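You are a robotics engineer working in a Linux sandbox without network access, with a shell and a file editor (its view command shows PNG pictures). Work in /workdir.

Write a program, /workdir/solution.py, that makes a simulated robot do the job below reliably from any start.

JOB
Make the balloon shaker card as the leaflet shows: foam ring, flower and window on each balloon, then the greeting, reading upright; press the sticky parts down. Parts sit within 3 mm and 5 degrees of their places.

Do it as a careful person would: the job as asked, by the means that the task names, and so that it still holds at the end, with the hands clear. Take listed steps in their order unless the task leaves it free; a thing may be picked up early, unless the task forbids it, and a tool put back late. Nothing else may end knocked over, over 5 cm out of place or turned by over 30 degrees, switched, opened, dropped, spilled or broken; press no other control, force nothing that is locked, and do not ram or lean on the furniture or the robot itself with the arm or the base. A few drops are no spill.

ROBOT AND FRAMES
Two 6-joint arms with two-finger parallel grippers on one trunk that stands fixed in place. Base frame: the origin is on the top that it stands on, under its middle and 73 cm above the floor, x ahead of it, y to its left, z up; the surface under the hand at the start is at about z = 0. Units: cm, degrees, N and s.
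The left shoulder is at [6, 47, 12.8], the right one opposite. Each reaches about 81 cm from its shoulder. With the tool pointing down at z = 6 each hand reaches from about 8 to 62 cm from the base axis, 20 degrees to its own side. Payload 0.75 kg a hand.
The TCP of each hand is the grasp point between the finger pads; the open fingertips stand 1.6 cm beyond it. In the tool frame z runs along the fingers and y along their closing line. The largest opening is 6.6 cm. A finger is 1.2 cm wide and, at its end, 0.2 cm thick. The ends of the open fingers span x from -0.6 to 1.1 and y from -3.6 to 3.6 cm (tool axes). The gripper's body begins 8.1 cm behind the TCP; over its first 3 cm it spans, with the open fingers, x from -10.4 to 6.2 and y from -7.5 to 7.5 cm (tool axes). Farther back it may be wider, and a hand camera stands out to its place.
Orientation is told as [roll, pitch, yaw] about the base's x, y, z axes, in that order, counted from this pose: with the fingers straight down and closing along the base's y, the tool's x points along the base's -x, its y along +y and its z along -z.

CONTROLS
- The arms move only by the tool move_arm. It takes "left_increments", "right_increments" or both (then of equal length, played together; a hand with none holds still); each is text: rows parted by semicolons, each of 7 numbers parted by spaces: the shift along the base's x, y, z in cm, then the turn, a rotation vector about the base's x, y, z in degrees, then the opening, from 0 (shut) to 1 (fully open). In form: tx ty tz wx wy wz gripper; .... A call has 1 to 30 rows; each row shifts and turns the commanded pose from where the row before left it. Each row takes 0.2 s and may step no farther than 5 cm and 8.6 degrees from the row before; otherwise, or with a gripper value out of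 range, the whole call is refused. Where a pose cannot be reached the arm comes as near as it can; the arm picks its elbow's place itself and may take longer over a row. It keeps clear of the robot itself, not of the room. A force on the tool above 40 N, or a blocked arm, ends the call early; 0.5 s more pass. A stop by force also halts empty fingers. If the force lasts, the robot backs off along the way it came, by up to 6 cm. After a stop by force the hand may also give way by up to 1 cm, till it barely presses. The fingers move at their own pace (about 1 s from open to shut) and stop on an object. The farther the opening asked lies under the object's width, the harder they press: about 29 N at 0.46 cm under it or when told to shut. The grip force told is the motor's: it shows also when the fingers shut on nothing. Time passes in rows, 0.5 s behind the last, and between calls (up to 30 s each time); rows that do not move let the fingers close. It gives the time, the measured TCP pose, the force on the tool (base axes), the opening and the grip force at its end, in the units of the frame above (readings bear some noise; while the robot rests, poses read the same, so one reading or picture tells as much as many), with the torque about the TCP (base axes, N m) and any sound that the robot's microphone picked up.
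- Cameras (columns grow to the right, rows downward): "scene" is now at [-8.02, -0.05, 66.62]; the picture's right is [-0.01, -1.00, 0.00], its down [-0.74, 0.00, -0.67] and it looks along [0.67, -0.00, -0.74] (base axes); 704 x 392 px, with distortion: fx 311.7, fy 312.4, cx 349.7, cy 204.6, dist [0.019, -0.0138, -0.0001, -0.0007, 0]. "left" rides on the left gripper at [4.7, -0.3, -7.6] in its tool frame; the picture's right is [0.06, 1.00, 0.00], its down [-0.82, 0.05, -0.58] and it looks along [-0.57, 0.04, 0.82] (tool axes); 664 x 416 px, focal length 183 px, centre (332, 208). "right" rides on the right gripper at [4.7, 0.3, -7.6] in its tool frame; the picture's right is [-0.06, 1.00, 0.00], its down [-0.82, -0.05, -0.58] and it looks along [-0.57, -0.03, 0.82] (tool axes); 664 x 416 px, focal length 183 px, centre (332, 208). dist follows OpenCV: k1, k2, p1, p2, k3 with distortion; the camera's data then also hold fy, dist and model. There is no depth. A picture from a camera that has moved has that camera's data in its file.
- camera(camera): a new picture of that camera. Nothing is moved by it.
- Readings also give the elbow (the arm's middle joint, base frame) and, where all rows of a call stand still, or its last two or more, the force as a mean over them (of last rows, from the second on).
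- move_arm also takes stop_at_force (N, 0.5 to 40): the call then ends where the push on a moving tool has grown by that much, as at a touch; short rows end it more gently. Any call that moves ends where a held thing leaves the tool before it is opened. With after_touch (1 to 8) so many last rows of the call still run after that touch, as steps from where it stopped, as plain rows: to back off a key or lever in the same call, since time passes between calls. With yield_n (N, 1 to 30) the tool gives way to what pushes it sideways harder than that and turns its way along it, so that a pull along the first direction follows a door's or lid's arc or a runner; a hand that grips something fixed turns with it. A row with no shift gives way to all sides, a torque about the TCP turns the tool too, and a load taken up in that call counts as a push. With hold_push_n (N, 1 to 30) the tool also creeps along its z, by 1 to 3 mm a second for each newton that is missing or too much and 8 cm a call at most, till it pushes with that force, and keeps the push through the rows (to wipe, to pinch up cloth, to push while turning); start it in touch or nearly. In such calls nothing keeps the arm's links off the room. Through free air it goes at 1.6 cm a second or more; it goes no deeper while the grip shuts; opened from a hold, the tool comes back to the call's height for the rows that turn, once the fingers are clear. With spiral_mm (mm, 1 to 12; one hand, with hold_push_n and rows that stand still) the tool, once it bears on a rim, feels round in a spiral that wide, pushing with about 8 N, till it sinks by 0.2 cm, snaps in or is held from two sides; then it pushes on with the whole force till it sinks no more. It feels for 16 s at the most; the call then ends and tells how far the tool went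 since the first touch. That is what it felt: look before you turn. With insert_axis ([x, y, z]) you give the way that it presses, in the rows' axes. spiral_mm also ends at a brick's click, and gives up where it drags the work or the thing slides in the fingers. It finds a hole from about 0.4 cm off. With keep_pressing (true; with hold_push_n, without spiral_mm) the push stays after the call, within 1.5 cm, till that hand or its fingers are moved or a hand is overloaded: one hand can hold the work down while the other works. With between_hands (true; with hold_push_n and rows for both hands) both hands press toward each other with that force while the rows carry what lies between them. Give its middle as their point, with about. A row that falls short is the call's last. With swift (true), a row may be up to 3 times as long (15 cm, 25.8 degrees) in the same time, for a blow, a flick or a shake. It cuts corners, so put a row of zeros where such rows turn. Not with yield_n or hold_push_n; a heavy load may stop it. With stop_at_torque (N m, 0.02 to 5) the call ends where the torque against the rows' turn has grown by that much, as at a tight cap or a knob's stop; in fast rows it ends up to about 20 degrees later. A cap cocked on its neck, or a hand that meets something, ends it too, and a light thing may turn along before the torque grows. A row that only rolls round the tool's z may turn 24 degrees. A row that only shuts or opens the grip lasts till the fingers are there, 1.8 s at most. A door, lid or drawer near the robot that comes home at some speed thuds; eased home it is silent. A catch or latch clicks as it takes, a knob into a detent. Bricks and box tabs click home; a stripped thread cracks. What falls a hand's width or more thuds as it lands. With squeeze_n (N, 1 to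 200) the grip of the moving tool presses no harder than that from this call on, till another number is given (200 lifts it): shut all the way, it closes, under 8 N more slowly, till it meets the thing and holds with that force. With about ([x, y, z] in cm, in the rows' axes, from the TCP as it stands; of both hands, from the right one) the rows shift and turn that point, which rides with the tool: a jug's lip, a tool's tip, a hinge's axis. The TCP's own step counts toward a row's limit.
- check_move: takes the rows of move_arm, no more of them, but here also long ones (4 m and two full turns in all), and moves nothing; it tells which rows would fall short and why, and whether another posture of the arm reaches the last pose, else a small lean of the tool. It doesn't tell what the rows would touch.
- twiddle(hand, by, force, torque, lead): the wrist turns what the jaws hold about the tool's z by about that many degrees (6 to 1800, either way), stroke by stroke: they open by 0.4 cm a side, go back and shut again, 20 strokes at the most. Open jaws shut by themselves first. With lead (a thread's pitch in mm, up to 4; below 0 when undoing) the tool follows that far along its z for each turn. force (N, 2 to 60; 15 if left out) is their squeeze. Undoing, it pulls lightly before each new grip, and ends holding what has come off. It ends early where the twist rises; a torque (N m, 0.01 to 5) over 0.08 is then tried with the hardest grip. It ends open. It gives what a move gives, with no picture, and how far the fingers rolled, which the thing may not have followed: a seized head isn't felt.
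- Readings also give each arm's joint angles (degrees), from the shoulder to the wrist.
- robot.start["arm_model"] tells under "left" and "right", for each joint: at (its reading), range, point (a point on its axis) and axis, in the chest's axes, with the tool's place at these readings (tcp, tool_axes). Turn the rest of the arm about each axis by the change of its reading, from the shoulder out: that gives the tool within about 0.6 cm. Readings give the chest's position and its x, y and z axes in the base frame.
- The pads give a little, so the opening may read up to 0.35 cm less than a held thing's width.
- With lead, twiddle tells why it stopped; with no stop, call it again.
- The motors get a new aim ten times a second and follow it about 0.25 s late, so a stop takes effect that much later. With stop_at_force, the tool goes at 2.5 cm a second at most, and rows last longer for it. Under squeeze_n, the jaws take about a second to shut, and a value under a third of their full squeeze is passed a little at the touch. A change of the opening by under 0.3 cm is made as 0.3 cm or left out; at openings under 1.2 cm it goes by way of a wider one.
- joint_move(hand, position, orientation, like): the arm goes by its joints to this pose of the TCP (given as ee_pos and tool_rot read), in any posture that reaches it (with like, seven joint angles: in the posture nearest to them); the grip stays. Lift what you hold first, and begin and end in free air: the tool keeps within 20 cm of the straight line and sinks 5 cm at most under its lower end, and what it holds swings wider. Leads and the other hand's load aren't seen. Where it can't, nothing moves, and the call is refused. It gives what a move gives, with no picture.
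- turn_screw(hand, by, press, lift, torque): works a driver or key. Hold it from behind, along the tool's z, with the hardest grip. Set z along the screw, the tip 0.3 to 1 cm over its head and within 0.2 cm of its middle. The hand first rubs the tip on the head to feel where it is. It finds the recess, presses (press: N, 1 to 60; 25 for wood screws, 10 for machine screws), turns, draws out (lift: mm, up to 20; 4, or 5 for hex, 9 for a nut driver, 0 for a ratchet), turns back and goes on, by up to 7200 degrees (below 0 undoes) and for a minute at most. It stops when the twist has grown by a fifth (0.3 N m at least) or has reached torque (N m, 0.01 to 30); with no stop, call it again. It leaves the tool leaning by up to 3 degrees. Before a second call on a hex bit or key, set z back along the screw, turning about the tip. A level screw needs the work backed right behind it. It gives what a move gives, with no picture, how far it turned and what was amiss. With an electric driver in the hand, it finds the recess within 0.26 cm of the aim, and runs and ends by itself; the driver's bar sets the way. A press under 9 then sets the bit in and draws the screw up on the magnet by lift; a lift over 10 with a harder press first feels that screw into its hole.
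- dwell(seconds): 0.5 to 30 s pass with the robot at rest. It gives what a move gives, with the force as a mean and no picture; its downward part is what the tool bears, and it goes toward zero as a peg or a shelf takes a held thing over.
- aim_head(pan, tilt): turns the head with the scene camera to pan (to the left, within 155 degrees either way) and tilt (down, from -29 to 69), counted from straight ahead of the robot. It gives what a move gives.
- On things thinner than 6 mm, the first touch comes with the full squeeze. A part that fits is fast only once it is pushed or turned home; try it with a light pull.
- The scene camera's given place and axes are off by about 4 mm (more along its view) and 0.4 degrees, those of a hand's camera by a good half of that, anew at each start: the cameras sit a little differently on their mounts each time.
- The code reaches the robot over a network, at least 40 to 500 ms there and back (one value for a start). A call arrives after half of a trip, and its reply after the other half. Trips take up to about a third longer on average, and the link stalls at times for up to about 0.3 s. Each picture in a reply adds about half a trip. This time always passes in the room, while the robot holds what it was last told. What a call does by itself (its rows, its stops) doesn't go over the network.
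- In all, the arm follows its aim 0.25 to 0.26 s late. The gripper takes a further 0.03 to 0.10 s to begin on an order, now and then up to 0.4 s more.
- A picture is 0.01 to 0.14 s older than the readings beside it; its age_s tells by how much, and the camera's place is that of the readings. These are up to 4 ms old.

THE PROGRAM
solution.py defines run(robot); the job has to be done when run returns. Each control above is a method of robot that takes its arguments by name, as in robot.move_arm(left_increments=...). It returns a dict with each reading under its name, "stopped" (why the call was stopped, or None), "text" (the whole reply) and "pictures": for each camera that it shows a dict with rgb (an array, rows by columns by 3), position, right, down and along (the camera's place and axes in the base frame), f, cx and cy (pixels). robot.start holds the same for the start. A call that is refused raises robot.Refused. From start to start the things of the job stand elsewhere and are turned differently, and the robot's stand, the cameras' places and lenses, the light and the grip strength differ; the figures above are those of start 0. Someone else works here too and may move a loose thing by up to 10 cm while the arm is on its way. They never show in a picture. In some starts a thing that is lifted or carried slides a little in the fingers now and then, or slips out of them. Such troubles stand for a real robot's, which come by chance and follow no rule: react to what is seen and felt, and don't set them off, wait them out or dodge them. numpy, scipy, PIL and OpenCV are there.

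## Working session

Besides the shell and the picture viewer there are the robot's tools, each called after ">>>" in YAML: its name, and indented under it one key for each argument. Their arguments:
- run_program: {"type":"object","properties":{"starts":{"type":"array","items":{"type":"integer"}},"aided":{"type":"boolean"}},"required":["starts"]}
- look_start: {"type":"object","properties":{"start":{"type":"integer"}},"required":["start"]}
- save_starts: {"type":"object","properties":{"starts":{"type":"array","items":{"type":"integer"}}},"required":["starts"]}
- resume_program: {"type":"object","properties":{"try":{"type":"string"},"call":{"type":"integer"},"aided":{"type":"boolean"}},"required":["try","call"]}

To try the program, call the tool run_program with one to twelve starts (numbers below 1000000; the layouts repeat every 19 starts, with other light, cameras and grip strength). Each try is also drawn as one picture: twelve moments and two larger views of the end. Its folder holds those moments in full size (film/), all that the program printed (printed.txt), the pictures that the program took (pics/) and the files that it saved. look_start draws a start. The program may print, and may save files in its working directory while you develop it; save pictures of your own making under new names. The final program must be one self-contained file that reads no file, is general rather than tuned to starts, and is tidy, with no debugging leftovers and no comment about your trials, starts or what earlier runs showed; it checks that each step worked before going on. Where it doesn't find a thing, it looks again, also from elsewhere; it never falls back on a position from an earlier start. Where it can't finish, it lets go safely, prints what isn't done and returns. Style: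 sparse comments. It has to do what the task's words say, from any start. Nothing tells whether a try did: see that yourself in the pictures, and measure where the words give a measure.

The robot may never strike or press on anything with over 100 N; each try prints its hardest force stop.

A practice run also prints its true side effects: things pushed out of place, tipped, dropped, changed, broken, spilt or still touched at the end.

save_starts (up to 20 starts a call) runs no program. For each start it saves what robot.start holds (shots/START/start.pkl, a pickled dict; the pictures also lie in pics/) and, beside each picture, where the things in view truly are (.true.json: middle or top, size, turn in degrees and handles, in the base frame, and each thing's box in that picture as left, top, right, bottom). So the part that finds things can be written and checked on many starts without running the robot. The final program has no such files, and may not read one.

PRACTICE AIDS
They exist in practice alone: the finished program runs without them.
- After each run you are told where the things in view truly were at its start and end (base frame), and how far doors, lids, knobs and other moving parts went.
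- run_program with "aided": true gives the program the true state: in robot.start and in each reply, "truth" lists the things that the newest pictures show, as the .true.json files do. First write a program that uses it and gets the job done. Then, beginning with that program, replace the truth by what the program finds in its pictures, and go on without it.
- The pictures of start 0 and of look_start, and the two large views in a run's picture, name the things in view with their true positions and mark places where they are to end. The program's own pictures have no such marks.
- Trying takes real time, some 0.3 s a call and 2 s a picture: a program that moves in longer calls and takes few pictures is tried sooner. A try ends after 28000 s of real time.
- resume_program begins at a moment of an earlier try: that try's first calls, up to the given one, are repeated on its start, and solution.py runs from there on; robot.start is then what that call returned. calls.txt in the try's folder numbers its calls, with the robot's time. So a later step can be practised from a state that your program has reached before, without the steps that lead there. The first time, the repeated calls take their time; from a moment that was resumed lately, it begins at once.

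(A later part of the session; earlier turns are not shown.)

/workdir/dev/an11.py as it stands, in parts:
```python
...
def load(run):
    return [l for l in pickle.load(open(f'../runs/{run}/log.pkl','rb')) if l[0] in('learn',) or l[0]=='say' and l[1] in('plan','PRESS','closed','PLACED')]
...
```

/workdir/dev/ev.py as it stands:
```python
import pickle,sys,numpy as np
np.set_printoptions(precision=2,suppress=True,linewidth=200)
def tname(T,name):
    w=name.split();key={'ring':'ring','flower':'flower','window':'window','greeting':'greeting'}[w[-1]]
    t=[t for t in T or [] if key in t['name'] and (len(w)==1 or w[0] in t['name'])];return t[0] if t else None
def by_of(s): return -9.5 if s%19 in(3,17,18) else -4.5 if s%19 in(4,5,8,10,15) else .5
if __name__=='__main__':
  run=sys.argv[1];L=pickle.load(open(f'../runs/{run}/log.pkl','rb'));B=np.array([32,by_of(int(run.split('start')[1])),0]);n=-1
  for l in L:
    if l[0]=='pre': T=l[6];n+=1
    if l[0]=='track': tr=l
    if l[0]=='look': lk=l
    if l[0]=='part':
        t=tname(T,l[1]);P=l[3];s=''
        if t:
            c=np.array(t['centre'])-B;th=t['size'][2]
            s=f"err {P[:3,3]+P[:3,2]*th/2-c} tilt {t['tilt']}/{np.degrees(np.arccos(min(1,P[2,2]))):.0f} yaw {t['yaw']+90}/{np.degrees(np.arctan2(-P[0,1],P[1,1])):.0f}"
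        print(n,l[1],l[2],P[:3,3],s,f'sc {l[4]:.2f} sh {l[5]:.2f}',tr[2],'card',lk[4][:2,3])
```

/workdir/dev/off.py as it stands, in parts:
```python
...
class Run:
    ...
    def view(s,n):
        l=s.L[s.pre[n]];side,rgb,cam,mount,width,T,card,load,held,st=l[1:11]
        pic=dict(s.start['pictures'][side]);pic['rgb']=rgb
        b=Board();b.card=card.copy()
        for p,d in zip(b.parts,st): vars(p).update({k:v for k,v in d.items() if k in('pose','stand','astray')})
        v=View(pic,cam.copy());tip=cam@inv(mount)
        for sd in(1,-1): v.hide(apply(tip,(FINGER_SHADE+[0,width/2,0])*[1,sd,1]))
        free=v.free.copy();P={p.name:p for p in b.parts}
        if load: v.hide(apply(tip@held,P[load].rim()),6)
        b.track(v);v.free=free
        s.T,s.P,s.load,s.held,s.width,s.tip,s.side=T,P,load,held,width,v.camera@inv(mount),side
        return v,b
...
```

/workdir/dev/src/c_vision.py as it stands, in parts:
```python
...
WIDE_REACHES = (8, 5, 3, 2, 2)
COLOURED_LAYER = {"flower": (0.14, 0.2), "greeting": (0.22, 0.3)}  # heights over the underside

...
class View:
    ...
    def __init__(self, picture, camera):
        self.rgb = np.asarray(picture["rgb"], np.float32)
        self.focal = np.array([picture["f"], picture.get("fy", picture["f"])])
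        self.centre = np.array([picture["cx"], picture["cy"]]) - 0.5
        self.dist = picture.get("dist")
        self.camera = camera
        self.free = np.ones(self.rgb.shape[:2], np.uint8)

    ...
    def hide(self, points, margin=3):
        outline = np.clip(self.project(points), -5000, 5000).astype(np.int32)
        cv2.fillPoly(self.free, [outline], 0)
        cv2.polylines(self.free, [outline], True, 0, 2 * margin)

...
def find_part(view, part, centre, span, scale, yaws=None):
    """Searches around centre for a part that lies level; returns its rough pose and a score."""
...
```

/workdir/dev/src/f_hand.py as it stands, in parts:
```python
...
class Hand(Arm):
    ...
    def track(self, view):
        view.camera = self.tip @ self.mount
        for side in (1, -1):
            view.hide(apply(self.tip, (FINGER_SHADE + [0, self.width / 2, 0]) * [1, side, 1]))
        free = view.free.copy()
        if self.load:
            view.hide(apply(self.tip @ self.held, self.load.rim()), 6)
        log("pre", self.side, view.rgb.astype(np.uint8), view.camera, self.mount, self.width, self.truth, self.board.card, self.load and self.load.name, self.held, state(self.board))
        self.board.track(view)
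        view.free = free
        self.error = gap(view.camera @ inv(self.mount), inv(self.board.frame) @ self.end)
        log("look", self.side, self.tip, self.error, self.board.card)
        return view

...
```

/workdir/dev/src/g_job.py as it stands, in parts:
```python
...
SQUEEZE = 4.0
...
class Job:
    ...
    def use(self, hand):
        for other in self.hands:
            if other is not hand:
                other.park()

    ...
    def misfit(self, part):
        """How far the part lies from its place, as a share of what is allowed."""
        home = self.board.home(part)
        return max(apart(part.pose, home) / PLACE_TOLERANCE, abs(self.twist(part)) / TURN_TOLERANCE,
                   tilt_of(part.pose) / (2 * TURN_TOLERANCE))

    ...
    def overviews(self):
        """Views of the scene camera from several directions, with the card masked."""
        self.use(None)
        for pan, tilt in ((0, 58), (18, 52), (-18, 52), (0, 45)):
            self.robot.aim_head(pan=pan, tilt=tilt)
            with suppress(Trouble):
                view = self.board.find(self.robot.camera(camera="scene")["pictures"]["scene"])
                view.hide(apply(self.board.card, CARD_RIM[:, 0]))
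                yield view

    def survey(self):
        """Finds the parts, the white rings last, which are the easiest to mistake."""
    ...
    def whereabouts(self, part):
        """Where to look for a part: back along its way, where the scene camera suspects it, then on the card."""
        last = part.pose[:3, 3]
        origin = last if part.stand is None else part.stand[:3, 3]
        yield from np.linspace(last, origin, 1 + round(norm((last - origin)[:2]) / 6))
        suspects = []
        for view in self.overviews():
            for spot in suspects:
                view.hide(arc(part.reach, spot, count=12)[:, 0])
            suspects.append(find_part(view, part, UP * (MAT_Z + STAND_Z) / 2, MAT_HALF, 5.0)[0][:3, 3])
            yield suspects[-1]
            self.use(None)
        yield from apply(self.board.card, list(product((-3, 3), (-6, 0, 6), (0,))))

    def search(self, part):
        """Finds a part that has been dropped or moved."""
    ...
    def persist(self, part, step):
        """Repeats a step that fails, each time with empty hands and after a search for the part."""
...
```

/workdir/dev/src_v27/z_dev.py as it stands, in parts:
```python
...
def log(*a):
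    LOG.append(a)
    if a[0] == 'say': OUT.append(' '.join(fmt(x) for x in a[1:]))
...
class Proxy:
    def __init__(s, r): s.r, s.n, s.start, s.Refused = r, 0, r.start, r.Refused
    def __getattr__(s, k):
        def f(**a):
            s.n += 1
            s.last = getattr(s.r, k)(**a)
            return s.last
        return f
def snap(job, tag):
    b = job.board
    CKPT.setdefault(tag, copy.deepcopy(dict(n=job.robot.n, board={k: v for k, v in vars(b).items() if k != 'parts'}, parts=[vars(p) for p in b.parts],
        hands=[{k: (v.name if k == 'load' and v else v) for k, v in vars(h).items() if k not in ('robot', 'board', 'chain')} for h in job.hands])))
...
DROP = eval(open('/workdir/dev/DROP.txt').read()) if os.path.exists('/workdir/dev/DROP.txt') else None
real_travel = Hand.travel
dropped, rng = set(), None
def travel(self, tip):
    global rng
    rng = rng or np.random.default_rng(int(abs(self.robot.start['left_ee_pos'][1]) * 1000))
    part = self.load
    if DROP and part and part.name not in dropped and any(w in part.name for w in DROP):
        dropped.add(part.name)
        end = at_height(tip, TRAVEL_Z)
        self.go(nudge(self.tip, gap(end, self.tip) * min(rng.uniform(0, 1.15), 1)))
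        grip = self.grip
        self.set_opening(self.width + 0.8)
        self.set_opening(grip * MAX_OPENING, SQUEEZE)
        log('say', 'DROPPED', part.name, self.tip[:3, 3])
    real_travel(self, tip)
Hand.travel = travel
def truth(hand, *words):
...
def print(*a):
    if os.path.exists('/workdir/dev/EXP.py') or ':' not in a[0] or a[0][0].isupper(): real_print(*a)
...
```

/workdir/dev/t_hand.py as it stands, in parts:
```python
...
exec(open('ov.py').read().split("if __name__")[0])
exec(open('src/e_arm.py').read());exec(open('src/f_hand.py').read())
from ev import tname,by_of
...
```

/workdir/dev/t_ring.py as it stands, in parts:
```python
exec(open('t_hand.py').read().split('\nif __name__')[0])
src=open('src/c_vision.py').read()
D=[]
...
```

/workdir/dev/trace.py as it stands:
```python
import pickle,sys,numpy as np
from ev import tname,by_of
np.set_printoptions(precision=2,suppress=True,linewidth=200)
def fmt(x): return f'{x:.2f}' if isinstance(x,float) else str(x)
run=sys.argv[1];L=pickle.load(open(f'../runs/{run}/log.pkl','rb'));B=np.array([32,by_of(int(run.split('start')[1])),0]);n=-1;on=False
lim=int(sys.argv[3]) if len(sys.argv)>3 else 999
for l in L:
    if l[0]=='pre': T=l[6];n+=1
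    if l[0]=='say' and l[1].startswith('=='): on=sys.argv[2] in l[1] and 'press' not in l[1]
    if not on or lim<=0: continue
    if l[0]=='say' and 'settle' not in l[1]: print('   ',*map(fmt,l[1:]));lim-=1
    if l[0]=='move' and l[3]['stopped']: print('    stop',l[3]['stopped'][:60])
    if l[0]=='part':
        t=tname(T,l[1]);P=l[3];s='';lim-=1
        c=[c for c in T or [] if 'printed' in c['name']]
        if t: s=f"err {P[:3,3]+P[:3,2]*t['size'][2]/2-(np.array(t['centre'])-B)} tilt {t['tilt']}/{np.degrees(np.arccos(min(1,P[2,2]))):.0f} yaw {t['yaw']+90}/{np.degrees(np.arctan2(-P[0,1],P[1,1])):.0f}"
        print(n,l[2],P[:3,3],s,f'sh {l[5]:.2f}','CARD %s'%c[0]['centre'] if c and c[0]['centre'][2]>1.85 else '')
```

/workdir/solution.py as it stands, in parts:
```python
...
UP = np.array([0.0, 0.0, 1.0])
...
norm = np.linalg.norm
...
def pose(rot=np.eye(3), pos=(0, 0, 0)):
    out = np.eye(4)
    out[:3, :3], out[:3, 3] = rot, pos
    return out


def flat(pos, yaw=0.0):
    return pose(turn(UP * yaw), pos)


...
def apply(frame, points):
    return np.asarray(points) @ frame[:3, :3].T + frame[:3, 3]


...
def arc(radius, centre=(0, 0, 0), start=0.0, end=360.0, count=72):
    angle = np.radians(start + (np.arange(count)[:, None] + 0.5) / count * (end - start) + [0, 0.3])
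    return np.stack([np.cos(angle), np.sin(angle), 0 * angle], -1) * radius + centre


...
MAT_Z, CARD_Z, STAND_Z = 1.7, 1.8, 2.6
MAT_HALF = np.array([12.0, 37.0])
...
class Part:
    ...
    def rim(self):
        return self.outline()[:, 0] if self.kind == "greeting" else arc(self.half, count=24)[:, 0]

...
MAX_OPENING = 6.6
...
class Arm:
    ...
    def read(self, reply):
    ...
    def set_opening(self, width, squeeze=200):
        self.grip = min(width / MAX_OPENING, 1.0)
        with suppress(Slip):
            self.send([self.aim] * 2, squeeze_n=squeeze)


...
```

```bash
cd /workdir/dev; python3 - <<'EOF'
def sub(f,a,b,n=1):
    s=open('src/'+f).read(); assert s.count(a)==n,(f,a,s.count(a)); open('src/'+f,'w').write(s.replace(a,b))
sub('c_vision.py','"greeting": (0.22, 0.3)','"greeting": (0.22, 0.25)')
sub('g_job.py','''        suspects = []
        for view in self.overviews():
            for spot in suspects:
                view.hide(arc(part.reach, spot, count=12)[:, 0])
            suspects.append(find_part(view, part, UP * (MAT_Z + STAND_Z) / 2, MAT_HALF, 5.0)[0][:3, 3])
            yield suspects[-1]
            self.use(None)
''','''        ruled_out = [apply(other.pose, other.rim()) for other in self.board.parts if not other.astray]
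        for view in self.overviews():
            for outline in ruled_out:
                view.hide(outline)
            suspect, _ = find_part(view, part, UP * (MAT_Z + STAND_Z) / 2, MAT_HALF, 5.0)
            ruled_out.append(apply(suspect, part.rim()))
            yield suspect[:3, 3]
''')
sub('g_job.py','''        self.use(None)
        for pan, tilt in ((0, 58), (18, 52), (-18, 52), (0, 45)):
''','''        for pan, tilt in ((0, 58), (18, 52), (-18, 52), (0, 45)):
            self.use(None)
''')
s=open('src/z_dev.py').read()
a=s.index("    if DROP and part and");b=s.index("Hand.travel = travel")
s=s[:a]+'''    if DROP and part and part.name not in dropped and any(w in part.name for w in DROP):
        dropped.add(part.name)
        self.robot.cut = rng.uniform(0.2, 0.72), min((self.width + 0.9) / MAX_OPENING, 1.0)
        log('say', 'DROPPED', part.name, self.robot.cut[0])
        real_travel(self, tip)
        self.set_opening(self.grip * MAX_OPENING, SQUEEZE)
    else:
        real_travel(self, tip)
'''+s[b:]
s=s.replace("def __init__(s, r): s.r, s.n, s.start, s.Refused = r, 0, r.start, r.Refused","def __init__(s, r): s.r, s.n, s.start, s.Refused, s.cut = r, 0, r.start, r.Refused, None")
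s=s.replace('''            s.n += 1
''','''            s.n += 1
            if s.cut and k == 'move_arm':
                key = next(x for x in a if 'increments' in x); rows = [r.split() for r in a[key].split(';')]
                if norm(np.array(rows, float)[:, :2].sum(0)) > 3:
                    for r in rows[int(s.cut[0] * len(rows)):]: r[6] = f'{s.cut[1]:.3f}'
                    a[key], s.cut = ';'.join(map(' '.join, rows)), None
''')
open('src/z_dev.py','w').write(s)
EOF
echo "('ring','flower','window','greeting')" > DROP.txt
cat src/[a-z]_*.py > ../solution.py
cat > EXP.py <<'EOF'
robot.start = pickle.load(open('/workdir/runs/031_start212/ckpt.pkl', 'rb'))['start']
job = Job(robot); job.survey(); p = job.board.parts[0]; job.persist(p, job.mount); print('Misfit %.2f' % job.misfit(p))
p = job.board.parts[1]; p.pose = flat((8, -30, 2.6)); p.astray = True; job.search(p); print('Found', p.pose[:3, 3])
EOF
```

```text
(no output)
```

>>> resume_program:
  try: "031_start212"
  call: 1

```text
start 212: the program ran to its end; ended at 157 s after 79 calls; force stops 0; side effects: none; picture: runs/032_start212/film.png
truly, at the start (base frame, cm): large sticky foam ring middle [33.5, 5.5, 2.9], turned -90.0 degrees; gold flower charm middle [25.5, 21.0, 2.8], turned -90.0 degrees; pink balloon window middle [33.5, -33.0, 2.7], turned -90.0 degrees; medium sticky foam ring middle [25.5, -24.5, 2.9], turned -90.0 degrees; purple flower charm middle [33.5, -40.0, 2.8], turned -90.0 degrees; teal balloon window middle [33.5, 14.0, 2.7], turned -90.0 degrees; small sticky foam ring middle [25.5, 13.0, 2.9], turned -90.0 degrees; red flower charm middle [33.5, 21.0, 2.8], turned -90.0 degrees; orange balloon window middle [33.5, -24.5, 2.7], turned -90.0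 degrees; blue greeting strip middle [25.5, -35.7, 2.8], turned -90.0 degrees; yellow t-shirt middle [33.5, 41.6, 2.8], its own corners (two of the hem, then the upper outer ends) [[39.8, 39.8, 0.2], [36.9, 48.5, 0.2], [33.9, 51.2, 0.1], [37.9, 33.4, 0.1]], the middle of its top edge [23.5, 43.7, 0.2], 21% lying open; printed balloon card middle [29.2, -9.5, 1.8], turned -90.0 degrees; shaker card board middle [32.0, -9.5, 1.4], turned -90.0 degrees; die sandwich leaflet middle [60.8, 78.6, 13.3], turned -90.0 degrees
truly, at the end (base frame, cm): large sticky foam ring middle [31.2, -4.1, 2.1], turned -90.0 degrees; gold flower charm middle [25.5, 21.0, 2.8], turned -90.0 degrees; pink balloon window middle [33.5, -33.0, 2.7], turned -90.0 degrees; medium sticky foam ring middle [25.5, -24.5, 2.9], turned -90.0 degrees; purple flower charm middle [33.5, -40.0, 2.8], turned -90.0 degrees; teal balloon window middle [33.5, 14.0, 2.7], turned -90.0 degrees; small sticky foam ring middle [25.5, 13.0, 2.9], turned -90.0 degrees; red flower charm middle [33.5, 21.0, 2.8], turned -90.0 degrees; orange balloon window middle [33.5, -24.5, 2.7], turned -90.0 degrees; blue greeting strip middle [25.5, -35.7, 2.8], turned -90.0 degrees; printed balloon card middle [29.2, -9.5, 1.8], turned -90.0 degrees; shaker card board middle [32.0, -9.5, 1.4], turned -90.0 degrees; yellow t-shirt middle [33.5, 41.6, 2.8], its own corners (two of the hem, then the upper outer ends) [[39.8, 39.8, 0.2], [36.9, 48.5, 0.2], [33.9, 51.2, 0.1], [37.9, 33.4, 0.1]], the middle of its top edge [23.5, 43.7, 0.2], 21% lying open; shaker card leaflet middle [59.2, -4.3, 13.3], turned -93.0 degrees
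large ring: it has slipped from the fingers
Misfit 0.25
Found [ -6.5  -14.98   2.6 ]
```

```bash
cd /workdir/dev; rm EXP.py; ls -la ../runs/027_start102/log.pkl ../runs/031_start214/log.pkl; ls ../runs/027_start102/pics | wc -l; ls ../runs/027_start102/pics | tail -3; python3 - <<'EOF'
s=open('src/f_hand.py').read()
s=s.replace('log("pre", self.side, view.rgb.astype(np.uint8),','log("pre", self.side, cv2.imencode(".jpg", view.rgb.astype(np.uint8), [1, 95])[1],')
open('src/f_hand.py','w').write(s)
s=open('off.py').read()
s=s.replace("pic['rgb']=rgb","pic['rgb']=rgb if rgb.ndim==3 else cv2.imdecode(rgb,1)")
open('off.py','w').write(s)
EOF
grep -c imencode src/f_hand.py; cat src/[a-z]_*.py > ../solution.py; python3 -c "
import cv2,numpy as np;print(cv2.imencode('.jpg',np.zeros((9,9,3),np.uint8),[1,95])[1].shape)"; rm -rf ../runs/032* ../runs/018* ../runs/019* ../runs/020*
```

```text
-rw-r--r-- 1 agent agent 167696755 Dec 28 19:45 ../runs/027_start102/log.pkl
-rw-r--r-- 1 agent agent  88351610 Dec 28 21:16 ../runs/031_start214/log.pkl
406
939_left.png
947_left.json
947_left.png
1
(631,)
```

>>> run_program:
  starts: [301,302,303,304,305,306,307,308,309,310]
  aided: true

```text
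start 301: the program ran to its end; ended at 1511 s after 745 calls; force stops 0; side effects: none; picture: runs/033_start301/film.png
truly, at the start (base frame, cm): large sticky foam ring middle [33.5, 15.5, 2.9], turned -90.0 degrees; gold flower charm middle [25.5, 31.0, 2.8], turned -90.0 degrees; pink balloon window middle [33.5, -23.0, 2.7], turned -90.0 degrees; medium sticky foam ring middle [25.5, -14.5, 2.9], turned -90.0 degrees; purple flower charm middle [33.5, -30.0, 2.8], turned -90.0 degrees; teal balloon window middle [33.5, 24.0, 2.7], turned -90.0 degrees; small sticky foam ring middle [25.5, 23.0, 2.9], turned -90.0 degrees; red flower charm middle [33.5, 31.0, 2.8], turned -90.0 degrees; orange balloon window middle [33.5, -14.5, 2.7], turned -90.0 degrees; blue greeting strip middle [25.5, -25.7, 2.8], turned -90.0 degrees; printed balloon card middle [29.2, 0.5, 1.8], turned -90.0 degrees; shaker card board middle [32.0, 0.5, 1.4], turned -90.0 degrees; shaker card leaflet middle [59.2, 2.5, 13.3], turned -92.0 degrees
truly, at the end (base frame, cm): large sticky foam ring middle [31.2, 5.8, 2.1], turned -90.0 degrees; gold flower charm middle [31.1, 5.8, 2.0], turned -90.0 degrees; pink balloon window middle [31.2, 5.8, 2.4], turned -87.0 degrees; medium sticky foam ring middle [32.0, -0.2, 2.1], turned -88.0 degrees; purple flower charm middle [32.1, -0.3, 2.0], turned -89.0 degrees; teal balloon window middle [32.1, -0.2, 2.4], turned -47.0 degrees; small sticky foam ring middle [30.7, -5.4, 2.1], turned -92.0 degrees; red flower charm middle [30.7, -5.4, 2.0], turned -91.0 degrees; orange balloon window middle [30.7, -5.4, 2.4], turned -87.0 degrees; blue greeting strip middle [24.8, 0.5, 2.0], turned -90.0 degrees; yellow t-shirt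 middle [33.5, 51.6, 2.8], its own corners (two of the hem, then the upper outer ends) [[39.8, 49.8, 0.2], [36.9, 58.5, 0.2], [33.9, 61.2, 0.1], [37.9, 43.4, 0.1]], the middle of its top edge [23.5, 53.7, 0.2], 21% lying open
The card is finished.

start 302: the program ran to its end; ended at 1430 s after 712 calls; force stops 0; side effects: none; picture: runs/033_start302/film.png
truly, at the start (base frame, cm): large sticky foam ring middle [33.5, 5.5, 2.9], turned -90.0 degrees; gold flower charm middle [25.5, 21.0, 2.8], turned -90.0 degrees; pink balloon window middle [33.5, -33.0, 2.7], turned -90.0 degrees; medium sticky foam ring middle [25.5, -24.5, 2.9], turned -90.0 degrees; purple flower charm middle [33.5, -40.0, 2.8], turned -90.0 degrees; teal balloon window middle [33.5, 14.0, 2.7], turned -90.0 degrees; small sticky foam ring middle [25.5, 13.0, 2.9], turned -90.0 degrees; red flower charm middle [33.5, 21.0, 2.8], turned -90.0 degrees; orange balloon window middle [33.5, -24.5, 2.7], turned -90.0 degrees; blue greeting strip middle [25.5, -35.7, 2.8], turned -90.0 degrees; yellow t-shirt middle [33.5, 41.6, 2.8], its own corners (two of the hem, then the upper outer ends) [[39.8, 39.8, 0.2], [36.9, 48.5, 0.2], [33.9, 51.2, 0.1], [37.9, 33.4, 0.1]], the middle of its top edge [23.5, 43.7, 0.2], 21% lying open; printed balloon card middle [29.2, -9.5, 1.8], turned -90.0 degrees; die sandwich leaflet middle [60.8, 78.6, 13.3], turned -90.0 degrees; shaker card board middle [32.0, -9.5, 1.4], turned -90.0 degrees
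truly, at the end (base frame, cm): large sticky foam ring middle [31.2, -4.2, 2.1], turned -87.0 degrees; gold flower charm middle [31.1, -4.2, 2.0], turned -90.0 degrees; pink balloon window middle [31.3, -4.1, 2.4], turned -89.0 degrees; medium sticky foam ring middle [32.1, -10.2, 2.1], turned -89.0 degrees; purple flower charm middle [32.1, -10.2, 2.0], turned -90.0 degrees; teal balloon window middle [32.1, -10.2, 2.4], turned -90.0 degrees; small sticky foam ring middle [30.7, -15.3, 2.1], turned -87.0 degrees; red flower charm middle [30.7, -15.4, 2.0], turned -91.0 degrees; orange balloon window middle [30.7, -15.3, 2.4], turned -89.0 degrees; blue greeting strip middle [24.8, -9.5, 2.0], turned -90.0 degrees; yellow t-shirt middle [33.5, 41.6, 2.8], its own corners (two of the hem, then the upper outer ends) [[39.8, 39.8, 0.2], [36.9, 48.5, 0.2], [33.9, 51.2, 0.1], [37.9, 33.4, 0.1]], the middle of its top edge [23.5, 43.7, 0.2], 21% lying open; printed balloon card middle [29.2, -9.5, 1.8], turned -90.0 degrees; shaker card board middle [32.0, -9.5, 1.4], turned -90.0 degrees
The card is finished.

start 303: the program ran to its end; ended at 1615 s after 795 calls; force stops 0; side effects: none; picture: runs/033_start303/film.png
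truly, at the start (base frame, cm): large sticky foam ring middle [33.5, 5.5, 2.9], turned -90.0 degrees; gold flower charm middle [25.5, 21.0, 2.8], turned -90.0 degrees; pink balloon window middle [33.5, -33.0, 2.7], turned -90.0 degrees; medium sticky foam ring middle [25.5, -24.5, 2.9], turned -90.0 degrees; purple flower charm middle [33.5, -40.0, 2.8], turned -90.0 degrees; teal balloon window middle [33.5, 14.0, 2.7], turned -90.0 degrees; small sticky foam ring middle [25.5, 13.0, 2.9], turned -90.0 degrees; red flower charm middle [33.5, 21.0, 2.8], turned -90.0 degrees; orange balloon window middle [33.5, -24.5, 2.7], turned -90.0 degrees; blue greeting strip middle [25.5, -35.7, 2.8], turned -90.0 degrees; yellow t-shirt middle [33.5, 41.6, 2.8], its own corners (two of the hem, then the upper outer ends) [[39.8, 39.8, 0.2], [36.9, 48.5, 0.2], [33.9, 51.2, 0.1], [37.9, 33.4, 0.1]], the middle of its top edge [23.5, 43.7, 0.2], 21% lying open; die sandwich leaflet middle [60.8, 78.6, 13.3], turned -90.0 degrees
truly, at the end (base frame, cm): large sticky foam ring middle [31.2, -4.3, 2.1], turned -91.0 degrees; gold flower charm middle [31.1, -4.2, 2.0], turned -135.0 degrees; pink balloon window middle [31.2, -4.1, 2.4], turned -89.0 degrees; medium sticky foam ring middle [32.1, -10.2, 2.1], turned -90.0 degrees; purple flower charm middle [32.1, -10.2, 2.0], turned -90.0 degrees; teal balloon window middle [32.1, -10.2, 2.4], turned -95.0 degrees; small sticky foam ring middle [30.8, -15.4, 2.1], turned -88.0 degrees; red flower charm middle [30.5, -15.5, 2.0], turned -93.0 degrees; orange balloon window middle [30.6, -15.3, 2.4], turned -38.0 degrees; blue greeting strip middle [24.8, -9.5, 2.0], turned -90.0 degrees; yellow t-shirt middle [33.5, 41.6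, 2.8], its own corners (two of the hem, then the upper outer ends) [[39.8, 39.8, 0.2], [36.9, 48.5, 0.2], [33.9, 51.2, 0.1], [37.9, 33.4, 0.1]], the middle of its top edge [23.5, 43.7, 0.2], 21% lying open; printed balloon card middle [29.2, -9.5, 1.8], turned -90.0 degrees; shaker card board middle [32.0, -9.5, 1.4], turned -90.0 degrees; shaker card leaflet middle [58.8, -10.2, 13.3], turned -85.0 degrees
The card is finished.

start 304: the program ran to its end; ended at 1577 s after 748 calls; force stops 0; side effects: sc window small is still touched; picture: runs/033_start304/film.png
truly, at the start (base frame, cm): large sticky foam ring middle [33.5, 15.5, 2.9], turned -90.0 degrees; gold flower charm middle [25.5, 31.0, 2.8], turned -90.0 degrees; pink balloon window middle [33.5, -23.0, 2.7], turned -90.0 degrees; medium sticky foam ring middle [25.5, -14.5, 2.9], turned -90.0 degrees; purple flower charm middle [33.5, -30.0, 2.8], turned -90.0 degrees; teal balloon window middle [33.5, 24.0, 2.7], turned -90.0 degrees; small sticky foam ring middle [25.5, 23.0, 2.9], turned -90.0 degrees; red flower charm middle [33.5, 31.0, 2.8], turned -90.0 degrees; orange balloon window middle [33.5, -14.5, 2.7], turned -90.0 degrees; blue greeting strip middle [25.5, -25.7, 2.8], turned -90.0 degrees; printed balloon card middle [29.2, 0.5, 1.8], turned -90.0 degrees; shaker card board middle [32.0, 0.5, 1.4], turned -90.0 degrees; shaker card leaflet middle [59.2, -0.8, 13.3], turned -82.0 degrees
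truly, at the end (base frame, cm): large sticky foam ring middle [31.2, 5.8, 2.1], turned -90.0 degrees; gold flower charm middle [31.1, 5.9, 2.0], turned -89.0 degrees; pink balloon window middle [31.3, 5.9, 2.4], turned -136.0 degrees; medium sticky foam ring middle [32.1, -0.1, 2.1], turned -89.0 degrees; purple flower charm middle [32.1, -0.2, 2.0], turned -90.0 degrees; teal balloon window middle [32.1, -0.2, 2.4], turned -92.0 degrees; small sticky foam ring middle [30.7, -5.2, 2.1], turned -90.0 degrees; red flower charm middle [30.7, -5.3, 2.0], turned -91.0 degrees; orange balloon window middle [28.0, -37.2, 23.0], turned -105.0 degrees; blue greeting strip middle [25.5, -25.7, 2.8], turned -90.0 degrees; yellow t-shirt middle [33.5, 51.6, 2.8], its own corners (two of the hem, then the upper outer ends) [[39.8, 49.8, 0.2], [36.9, 58.5, 0.2], [33.9, 61.2, 0.1], [37.9, 43.4, 0.1]], the middle of its top edge [23.5, 53.7, 0.2], 21% lying open
Stopped: the orange window could not be mounted
Not in place: orange window, greeting

start 305: the program ran to its end; ended at 1715 s after 758 calls; force stops 0; side effects: none; picture: runs/033_start305/film.png
truly, at the start (base frame, cm): large sticky foam ring middle [33.5, 15.5, 2.9], turned -90.0 degrees; gold flower charm middle [25.5, 31.0, 2.8], turned -90.0 degrees; pink balloon window middle [33.5, -23.0, 2.7], turned -90.0 degrees; medium sticky foam ring middle [25.5, -14.5, 2.9], turned -90.0 degrees; purple flower charm middle [33.5, -30.0, 2.8], turned -90.0 degrees; teal balloon window middle [33.5, 24.0, 2.7], turned -90.0 degrees; small sticky foam ring middle [25.5, 23.0, 2.9], turned -90.0 degrees; red flower charm middle [33.5, 31.0, 2.8], turned -90.0 degrees; orange balloon window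 middle [33.5, -14.5, 2.7], turned -90.0 degrees; blue greeting strip middle [25.5, -25.7, 2.8], turned -90.0 degrees; printed balloon card middle [29.2, 0.5, 1.8], turned -90.0 degrees; shaker card board middle [32.0, 0.5, 1.4], turned -90.0 degrees; shaker card leaflet middle [58.3, -4.8, 13.3], turned -83.0 degrees
truly, at the end (base frame, cm): large sticky foam ring middle [31.2, 5.9, 2.1], turned -93.0 degrees; gold flower charm middle [31.1, 5.9, 2.0], turned -90.0 degrees; pink balloon window middle [31.3, 5.9, 2.4], turned -88.0 degrees; medium sticky foam ring middle [32.0, -0.1, 2.1], turned -89.0 degrees; purple flower charm middle [32.1, -0.2, 2.0], turned -90.0 degrees; teal balloon window middle [32.2, -0.2, 2.4], turned -93.0 degrees; small sticky foam ring middle [30.6, -5.4, 2.1], turned -88.0 degrees; red flower charm middle [30.6, -5.3, 2.0], turned -88.0 degrees; orange balloon window middle [30.6, -5.3, 2.4], turned -132.0 degrees; blue greeting strip middle [24.8, 0.6, 2.0], turned -90.0 degrees; yellow t-shirt middle [33.5, 51.6, 2.8], its own corners (two of the hem, then the upper outer ends) [[39.8, 49.8, 0.2], [36.9, 58.5, 0.2], [33.9, 61.2, 0.1], [37.9, 43.4, 0.1]], the middle of its top edge [23.5, 53.7, 0.2], 21% lying open
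The card is finished.

start 306: the program ran to its end; ended at 1498 s after 732 calls; force stops 0; side effects: none; picture: runs/033_start306/film.png
truly, at the start (base frame, cm): large sticky foam ring middle [33.5, 15.5, 2.9], turned -90.0 degrees; gold flower charm middle [25.5, 31.0, 2.8], turned -90.0 degrees; pink balloon window middle [33.5, -23.0, 2.7], turned -90.0 degrees; medium sticky foam ring middle [25.5, -14.5, 2.9], turned -90.0 degrees; purple flower charm middle [33.5, -30.0, 2.8], turned -90.0 degrees; teal balloon window middle [33.5, 24.0, 2.7], turned -90.0 degrees; small sticky foam ring middle [25.5, 23.0, 2.9], turned -90.0 degrees; red flower charm middle [33.5, 31.0, 2.8], turned -90.0 degrees; orange balloon window middle [33.5, -14.5, 2.7], turned -90.0 degrees; blue greeting strip middle [25.5, -25.7, 2.8], turned -90.0 degrees; printed balloon card middle [29.2, 0.5, 1.8], turned -90.0 degrees; shaker card board middle [32.0, 0.5, 1.4], turned -90.0 degrees; shaker card leaflet middle [59.0, 8.0, 13.3], turned -82.0 degrees
truly, at the end (base frame, cm): large sticky foam ring middle [31.3, 5.9, 2.1], turned -93.0 degrees; gold flower charm middle [31.1, 5.9, 2.0], turned -89.0 degrees; pink balloon window middle [31.2, 5.9, 2.4], turned -88.0 degrees; medium sticky foam ring middle [32.1, -0.1, 2.1], turned -90.0 degrees; purple flower charm middle [32.0, -0.2, 2.0], turned -90.0 degrees; teal balloon window middle [32.1, -0.2, 2.4], turned -84.0 degrees; small sticky foam ring middle [30.7, -5.3, 2.1], turned -89.0 degrees; red flower charm middle [30.6, -5.2, 2.0], turned -90.0 degrees; orange balloon window middle [30.7, -5.3, 2.4], turned -86.0 degrees; blue greeting strip middle [24.8, 0.4, 2.0], turned -90.0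 degrees; yellow t-shirt middle [33.5, 51.6, 2.8], its own corners (two of the hem, then the upper outer ends) [[39.8, 49.8, 0.2], [36.9, 58.5, 0.2], [33.9, 61.2, 0.1], [37.9, 43.4, 0.1]], the middle of its top edge [23.5, 53.7, 0.2], 21% lying open
The card is finished.

start 307: the program ran to its end; ended at 2178 s after 840 calls; force stops 1, the hardest at 40 N; side effects: none; picture: runs/033_start307/film.png
truly, at the start (base frame, cm): large sticky foam ring middle [33.5, 5.5, 2.9], turned -90.0 degrees; gold flower charm middle [25.5, 21.0, 2.8], turned -90.0 degrees; pink balloon window middle [33.5, -33.0, 2.7], turned -90.0 degrees; medium sticky foam ring middle [25.5, -24.5, 2.9], turned -90.0 degrees; purple flower charm middle [33.5, -40.0, 2.8], turned -90.0 degrees; teal balloon window middle [33.5, 14.0, 2.7], turned -90.0 degrees; small sticky foam ring middle [25.5, 13.0, 2.9], turned -90.0 degrees; red flower charm middle [33.5, 21.0, 2.8], turned -90.0 degrees; orange balloon window middle [33.5, -24.5, 2.7], turned -90.0 degrees; blue greeting strip middle [25.5, -35.7, 2.8], turned -90.0 degrees; yellow t-shirt middle [33.5, 41.6, 2.8], its own corners (two of the hem, then the upper outer ends) [[39.8, 39.8, 0.2], [36.9, 48.5, 0.2], [33.9, 51.2, 0.1], [37.9, 33.4, 0.1]], the middle of its top edge [23.5, 43.7, 0.2], 21% lying open; printed balloon card middle [29.2, -9.5, 1.8], turned -90.0 degrees; shaker card board middle [32.0, -9.5, 1.4], turned -90.0 degrees; die sandwich leaflet middle [60.9, 78.6, 13.3], turned -90.0 degrees; shaker card leaflet middle [59.2, -4.3, 13.3], turned -93.0 degrees
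truly, at the end (base frame, cm): large sticky foam ring middle [31.0, -4.0, 2.3], turned -90.0 degrees; gold flower charm middle [-1.0, -33.1, 0.2], turned 145.0 degrees; pink balloon window middle [31.0, -4.2, 2.6], turned -87.0 degrees; medium sticky foam ring middle [31.9, -10.0, 2.2], turned -86.0 degrees; purple flower charm middle [9.2, -35.5, 0.2], turned 49.0 degrees; teal balloon window middle [32.1, -10.1, 2.5], turned -91.0 degrees; small sticky foam ring middle [30.6, -15.1, 2.1], turned -88.0 degrees; red flower charm middle [30.6, -15.6, 2.0], turned -45.0 degrees; orange balloon window middle [30.7, -15.1, 2.4], turned -86.0 degrees; blue greeting strip middle [24.8, -9.3, 2.2], turned -90.0 degrees; yellow t-shirt middle [33.5, 41.6, 2.8], its own corners (two of the hem, then the upper outer ends) [[39.8, 39.8, 0.2], [36.9, 48.5, 0.2], [33.9, 51.2, 0.1], [37.9, 33.4, 0.1]], the middle of its top edge [23.5, 43.7, 0.2], 21% lying open; printed balloon card middle [29.0, -9.3, 1.9], turned -89.0 degrees; shaker card board middle [32.0, -9.5, 1.4], turned -90.0 degrees
The card is finished.

start 308: the program ran to its end; ended at 1741 s after 731 calls; force stops 0; side effects: none; picture: runs/033_start308/film.png
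truly, at the start (base frame, cm): large sticky foam ring middle [33.5, 10.5, 2.9], turned -90.0 degrees; gold flower charm middle [25.5, 26.0, 2.8], turned -90.0 degrees; pink balloon window middle [33.5, -28.0, 2.7], turned -90.0 degrees; medium sticky foam ring middle [25.5, -19.5, 2.9], turned -90.0 degrees; purple flower charm middle [33.5, -35.0, 2.8], turned -90.0 degrees; teal balloon window middle [33.5, 19.0, 2.7], turned -90.0 degrees; small sticky foam ring middle [25.5, 18.0, 2.9], turned -90.0 degrees; red flower charm middle [33.5, 26.0, 2.8], turned -90.0 degrees; orange balloon window middle [33.5, -19.5, 2.7], turned -90.0 degrees; blue greeting strip middle [25.5, -30.7, 2.8], turned -90.0 degrees; printed balloon card middle [29.2, -4.5, 1.8], turned -90.0 degrees; shaker card board middle [32.0, -4.5, 1.4], turned -90.0 degrees; shaker card leaflet middle [57.6, -2.0, 13.3], turned -94.0 degrees
truly, at the end (base frame, cm): large sticky foam ring middle [31.2, 0.8, 2.1], turned -89.0 degrees; gold flower charm middle [31.0, 0.7, 2.0], turned -135.0 degrees; pink balloon window middle [32.4, -5.7, 2.6], turned -37.0 degrees; medium sticky foam ring middle [32.1, -5.2, 2.1], turned -90.0 degrees; purple flower charm middle [32.0, -5.2, 2.0], turned -90.0 degrees; teal balloon window middle [34.3, -5.5, 2.8], turned -38.0 degrees; small sticky foam ring middle [30.7, -10.3, 2.1], turned -88.0 degrees; red flower charm middle [30.6, -10.3, 2.0], turned -91.0 degrees; orange balloon window middle [30.7, -10.3, 2.4], turned -125.0 degrees; blue greeting strip middle [24.8, -4.5, 2.0], turned -90.0 degrees; yellow t-shirt middle [33.5, 46.6, 2.8], its own corners (two of the hem, then the upper outer ends) [[39.8, 44.8, 0.2], [36.9, 53.5, 0.2], [33.9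, 56.2, 0.1], [37.9, 38.4, 0.1]], the middle of its top edge [23.5, 48.7, 0.2], 21% lying open; printed balloon card middle [29.2, -4.5, 1.8], turned -90.0 degrees; shaker card board middle [32.0, -4.5, 1.4], turned -90.0 degrees
The card is finished.

start 309: the program ran to its end; ended at 1772 s after 770 calls; force stops 0; side effects: none; picture: runs/033_start309/film.png
truly, at the start (base frame, cm): large sticky foam ring middle [33.5, 10.5, 2.9], turned -90.0 degrees; gold flower charm middle [25.5, 26.0, 2.8], turned -90.0 degrees; pink balloon window middle [33.5, -28.0, 2.7], turned -90.0 degrees; medium sticky foam ring middle [25.5, -19.5, 2.9], turned -90.0 degrees; purple flower charm middle [33.5, -35.0, 2.8], turned -90.0 degrees; teal balloon window middle [33.5, 19.0, 2.7], turned -90.0 degrees; small sticky foam ring middle [25.5, 18.0, 2.9], turned -90.0 degrees; red flower charm middle [33.5, 26.0, 2.8], turned -90.0 degrees; orange balloon window middle [33.5, -19.5, 2.7], turned -90.0 degrees; blue greeting strip middle [25.5, -30.7, 2.8], turned -90.0 degrees; printed balloon card middle [29.2, -4.5, 1.8], turned -90.0 degrees; shaker card board middle [32.0, -4.5, 1.4], turned -90.0 degrees; shaker card leaflet middle [59.9, -2.3, 13.3], turned -94.0 degrees
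truly, at the end (base frame, cm): large sticky foam ring middle [31.2, 0.9, 2.1], turned -91.0 degrees; gold flower charm middle [31.2, 0.8, 2.0], turned -89.0 degrees; pink balloon window middle [31.2, 0.8, 2.4], turned -81.0 degrees; medium sticky foam ring middle [32.1, -5.2, 2.1], turned -89.0 degrees; purple flower charm middle [31.9, -5.1, 2.0], turned -90.0 degrees; teal balloon window middle [32.1, -5.0, 2.4], turned -91.0 degrees; small sticky foam ring middle [30.6, -10.3, 2.1], turned -90.0 degrees; red flower charm middle [30.6, -10.4, 2.0], turned -91.0 degrees; orange balloon window middle [30.6, -10.2, 2.4], turned -86.0 degrees; blue greeting strip middle [24.8, -4.5, 2.0], turned -90.0 degrees; yellow t-shirt middle [33.5, 46.6, 2.8], its own corners (two of the hem, then the upper outer ends) [[39.8, 44.8, 0.2], [36.9, 53.5, 0.2], [33.9, 56.2, 0.1], [37.9, 38.4, 0.1]], the middle of its top edge [23.5, 48.7, 0.2], 21% lying open; printed balloon card middle [29.2, -4.5, 1.8], turned -90.0 degrees; shaker card board middle [32.0, -4.5, 1.4], turned -90.0 degrees
The card is finished.

start 310: the program ran to its end; ended at 1739 s after 773 calls; force stops 0; side effects: none; picture: runs/033_start310/film.png
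truly, at the start (base frame, cm): large sticky foam ring middle [33.5, 15.5, 2.9], turned -90.0 degrees; gold flower charm middle [25.5, 31.0, 2.8], turned -90.0 degrees; pink balloon window middle [33.5, -23.0, 2.7], turned -90.0 degrees; medium sticky foam ring middle [25.5, -14.5, 2.9], turned -90.0 degrees; purple flower charm middle [33.5, -30.0, 2.8], turned -90.0 degrees; teal balloon window middle [33.5, 24.0, 2.7], turned -90.0 degrees; small sticky foam ring middle [25.5, 23.0, 2.9], turned -90.0 degrees; red flower charm middle [33.5, 31.0, 2.8], turned -90.0 degrees; orange balloon window middle [33.5, -14.5, 2.7], turned -90.0 degrees; blue greeting strip middle [25.5, -25.7, 2.8], turned -90.0 degrees; printed balloon card middle [29.2, 0.5, 1.8], turned -90.0 degrees; shaker card board middle [32.0, 0.5, 1.4], turned -90.0 degrees; shaker card leaflet middle [60.3, -2.6, 13.3], turned -92.0 degrees
truly, at the end (base frame, cm): large sticky foam ring middle [31.1, 5.8, 2.1], turned -90.0 degrees; gold flower charm middle [31.2, 5.9, 2.0], turned -45.0 degrees; pink balloon window middle [31.2, 5.9, 2.4], turned -85.0 degrees; medium sticky foam ring middle [32.1, -0.2, 2.1], turned -89.0 degrees; purple flower charm middle [32.1, -0.2, 2.0], turned -91.0 degrees; teal balloon window middle [32.1, -0.2, 2.4], turned -93.0 degrees; red flower charm middle [30.7, -5.4, 2.0], turned -88.0 degrees; orange balloon window middle [30.6, -5.4, 2.4], turned -88.0 degrees; blue greeting strip middle [24.8, 0.5, 2.0], turned -90.0 degrees; yellow t-shirt middle [33.5, 51.6, 2.8], its own corners (two of the hem, then the upper outer ends) [[39.8, 49.8, 0.2], [36.9, 58.5, 0.2], [33.9, 61.2, 0.1], [37.9, 43.4, 0.1]], the middle of its top edge [23.5, 53.7, 0.2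], 21% lying open
The card is finished.
```

```bash
cd /workdir/dev; python3 trace.py 033_start308 "pink window" 60 | cut -c1-175; echo; python3 trace.py 033_start308 "teal window" 12 | cut -c1-175
```

```text
    == mount pink window 394
    plan pink window right 67.50 0.00 -0.07 [ 0.    0.   -0.24] 6.60 0.00 1
95 lie [  1.5  -23.49   2.6 ] err [-0.    0.01 -0.05] tilt 0/0 yaw 0.0/0 sh 1.00 
96 lie [  1.5  -23.5    2.61] err [ 0.   -0.   -0.04] tilt 0/0 yaw 0.0/-0 sh 0.98 
    closed 5.71
97 held [  1.61 -23.69   6.19] err [0.01 0.01 0.04] tilt 0/0 yaw 0.0/68 sh 0.88 
    DROPPED pink window 0.44
    TROUBLE pink window it has slipped from the fingers
    == search pink window 408
    search pink window [-1.25  5.44  6.19] 0.30 False
    search pink window [-0.7  -0.35  5.47] 0.30 False
    search pink window [-0.15 -6.13  4.75] 1.00 [  0.27 -10.29   2.52]
102 astray [  0.29 -10.28   2.51] err [-0.01  0.02 -0.04] tilt 4/4 yaw 1.0/0 sh 0.99 
    == mount pink window 426
    plan pink window right 67.50 0.00 -0.09 [ 0.    0.   -0.24] 6.60 0.00 1
103 astray [  0.29 -10.28   2.51] err [-0.01  0.03 -0.04] tilt 4/4 yaw 1.0/0 sh 1.00 
104 astray [  0.29 -10.28   2.51] err [-0.01  0.03 -0.04] tilt 4/4 yaw 1.0/-0 sh 0.90 
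    closed 5.71
105 held [  0.31 -10.22   3.76] err [ 0.01 -0.01  0.01] tilt 4/4 yaw 1.0/68 sh 0.96 
106 held [-1.    4.97  5.44] err [-0.1  -0.03 -0.01] tilt 0/0 yaw 0.0/66 sh 0.91 
107 held [-0.87  5.26  3.1 ] err [ 0.03 -0.04  0.05] tilt 1/1 yaw 1.0/68 sh 0.96 
108 held [-0.86  5.3   2.78] err [ 0.04 -0.    0.03] tilt 1/1 yaw 1.0/68 sh 0.80 
    down [ 0.04  0.   -0.07 -0.16 -0.32  0.06]
109 lie [-0.87  5.32  2.3 ] err [-0.07  0.02 -0.05] tilt 0/0 yaw 1.0/-0 sh 0.83 
    PLACED pink window 0.05 0.00

    == mount teal window 476
    plan teal window left -67.50 8.00 -0.05 [ 0.05 -0.13 -0.22] 6.20 0.00 1
113 lie [ 1.5 23.5  2.6] err [-0.   -0.   -0.05] tilt 0/0 yaw 0.0/-0 sh 1.00 
114 lie [ 1.5  23.49  2.6 ] err [-0.   -0.01 -0.05] tilt 0/0 yaw 0.0/-0 sh 1.00 
    closed 4.96
115 held [ 1.63 23.4   6.08] err [0.03 0.   0.03] tilt 0/0 yaw 0.0/-67 sh 0.99 
    DROPPED teal window 0.68
    TROUBLE teal window it has slipped from the fingers
    == search teal window 494
    search teal window [ 0.19 -0.51  5.76] 0.98 [0.48 3.89 2.42]
118 astray [0.49 3.87 2.42] err [-0.01  0.07 -0.03] tilt 0/0 yaw -4.0/-0 sh 1.00 
    == mount teal window 503
```

```bash
cd /workdir/dev; python3 trace.py 033_start304 "orange window" 34 | cut -c1-175; grep -n "card offset\|TROUBLE" ../runs/033_start307/say.txt | grep -v slipped | cut -c1-150 | head -30
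```

```text
    == mount orange window 561
    plan orange window right 67.50 0.00 -0.05 [ 0.    0.   -0.24] 5.40 0.00 1
128 lie [  2.79 -14.1    2.6 ] err [-0.31 -0.2   0.05] tilt 22/0 yaw 48.0/0 sh 0.33 
    TROUBLE orange window it is not where it was expected
    == search orange window 569
    search orange window [  1.4 -15.2   2.6] 0.91 [  3.08 -13.84   2.47]
130 astray [  3.05 -13.86   2.53] err [-0.03  0.05 -0.02] tilt 22/21 yaw 48.0/2 sh 0.78 
    == mount orange window 574
    plan orange window right 67.50 0.00 -0.05 [ 0.    0.   -0.17] 5.40 0.00 1
131 astray [  3.06 -13.87   2.51] err [-0.02  0.04 -0.04] tilt 22/20 yaw 48.0/1 sh 0.82 
132 astray [  3.05 -13.85   2.47] err [-0.03  0.06 -0.08] tilt 22/18 yaw 48.0/1 sh 0.76 
    closed 4.16
133 held [  3.05 -13.91   5.8 ] err [-0.04  0.   -0.05] tilt 22/18 yaw 48.0/63 sh 0.62 
    DROPPED orange window 0.61
    TROUBLE orange window it has slipped from the fingers
    == search orange window 589
    search orange window [-1.38 -5.67  6.19] 0.90 [ 0.3  -9.11  2.04]
136 astray [ 0.31 -9.1   2.07] err [ 0.01 -0.01  0.02] tilt 10/10 yaw 49.0/-0 sh 0.95 
    == mount orange window 595
    plan orange window right 90.00 0.00 -0.10 [ 0.    0.   -0.24] 5.40 0.00 10
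137 astray [ 0.3  -9.11  2.08] err [-0.   -0.02  0.03] tilt 10/11 yaw 49.0/-0 sh 0.94 
138 astray [ 0.31 -9.11  2.08] err [ 0.01 -0.02  0.03] tilt 10/11 yaw 49.0/-0 sh 0.76 
    closed 0.00
    TROUBLE orange window the fingers have missed it
    == search orange window 621
    search orange window [ 0.31 -9.11  2.08] 1.00 [-0.55 -9.19  2.05]
140 astray [-0.55 -9.19  2.05] err [-0.05  0.   -0.  ] tilt 10/10 yaw 53.0/-1 sh 1.00 
    == mount orange window 626
    plan orange window right 90.00 0.00 -0.09 [ 0.    0.25 -0.19] 5.40 0.00 11
141 astray [-0.55 -9.19  2.05] err [-0.05 -0.    0.  ] tilt 10/10 yaw 53.0/-0 sh 1.00 
142 astray [-0.54 -9.19  2.05] err [-0.04 -0.    0.  ] tilt 10/10 yaw 53.0/-0 sh 0.90 
    closed 4.13
    stop stopped in row 5 (right hand): the held thing left the tool;
    TROUBLE orange window it has slipped from the fingers
    == search orange window 658
226:TROUBLE red flower stopped in row 2 (right hand): the force on the tool passed its limit at 40 N (the readings are from after the stop); the comma
250:TROUBLE red flower the fingers have missed it
261:TROUBLE red flower the fingers have missed it
263:card offset [-0.11  0.34  0.22  1.04 -0.16  0.63] [85.] [80]
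265:card offset [-0.12  0.34  0.21  1.09 -0.2   0.63] [85.] [80]
268:card offset [-0.11  0.34  0.21  1.14 -0.11  0.61] [88.] [83]
269:card offset [-0.13  0.34  0.2   1.24 -0.35  0.61] [80.] [73]
278:card offset [-0.11  0.23  0.21  1.26 -0.28  0.74] [85.] [85]
279:card offset [-0.08  0.15 -0.09 -2.18 -0.42  0.7 ] [108.] [66]
283:card offset [-0.09  0.17 -0.07 -1.32 -0.61  0.6 ] [89.] [64]
288:card offset [-0.1   0.17 -0.06 -1.25 -0.65  0.57] [86.] [65]
294:card offset [-0.1   0.17 -0.06 -1.26 -0.65  0.59] [87.] [66]
296:card offset [-0.09  0.21  0.23  1.07 -0.33  0.71] [97.] [97]
326:card offset [-0.13  0.2   0.21  0.99 -0.09  0.5 ] [94.] [92]
329:card offset [-0.13  0.23  0.21  0.91 -0.05  0.49] [74.] [74]
385:card offset [-0.11  0.19  0.2   1.06 -0.1   0.39] [89.] [88]
396:card offset [-0.1   0.16  0.19  0.96 -0.02  0.58] [77.] [75]
402:card offset [-0.11  0.16  0.19  0.96  0.01  0.65] [79.] [78]
411:card offset [-0.12  0.15  0.19  0.8   0.2   0.71] [84.] [73]
430:card offset [-0.18 -0.06  0.25  1.28 -0.03  0.85] [106.] [95]
437:card offset [-0.12 -0.07  0.16  1.06  0.03  0.82] [69.] [69]
442:card offset [-0.12 -0.1   0.15  1.11 -0.02  0.77] [66.] [65]
454:card offset [-0.19 -0.07  0.2   0.98  0.02  0.89] [156.] [155]
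456:card offset [-0.21 -0.09  0.25  1.11  0.05  0.94] [172.] [163]
459:card offset [-0.21 -0.07  0.25  1.15  0.19  0.92] [129.] [120]
471:card offset [-0.18  0.01  0.15  0.73 -0.24  0.6 ] [78.] [73]
474:card offset [-0.2  -0.06  0.23  0.85  0.04  0.84] [127.] [121]
490:card offset [-0.21 -0.    0.21 -0.21 -0.03  0.76] [101.] [91]
496:card offset [-0.23 -0.02  0.22 -0.28  0.03  0.85] [101.] [93]
```

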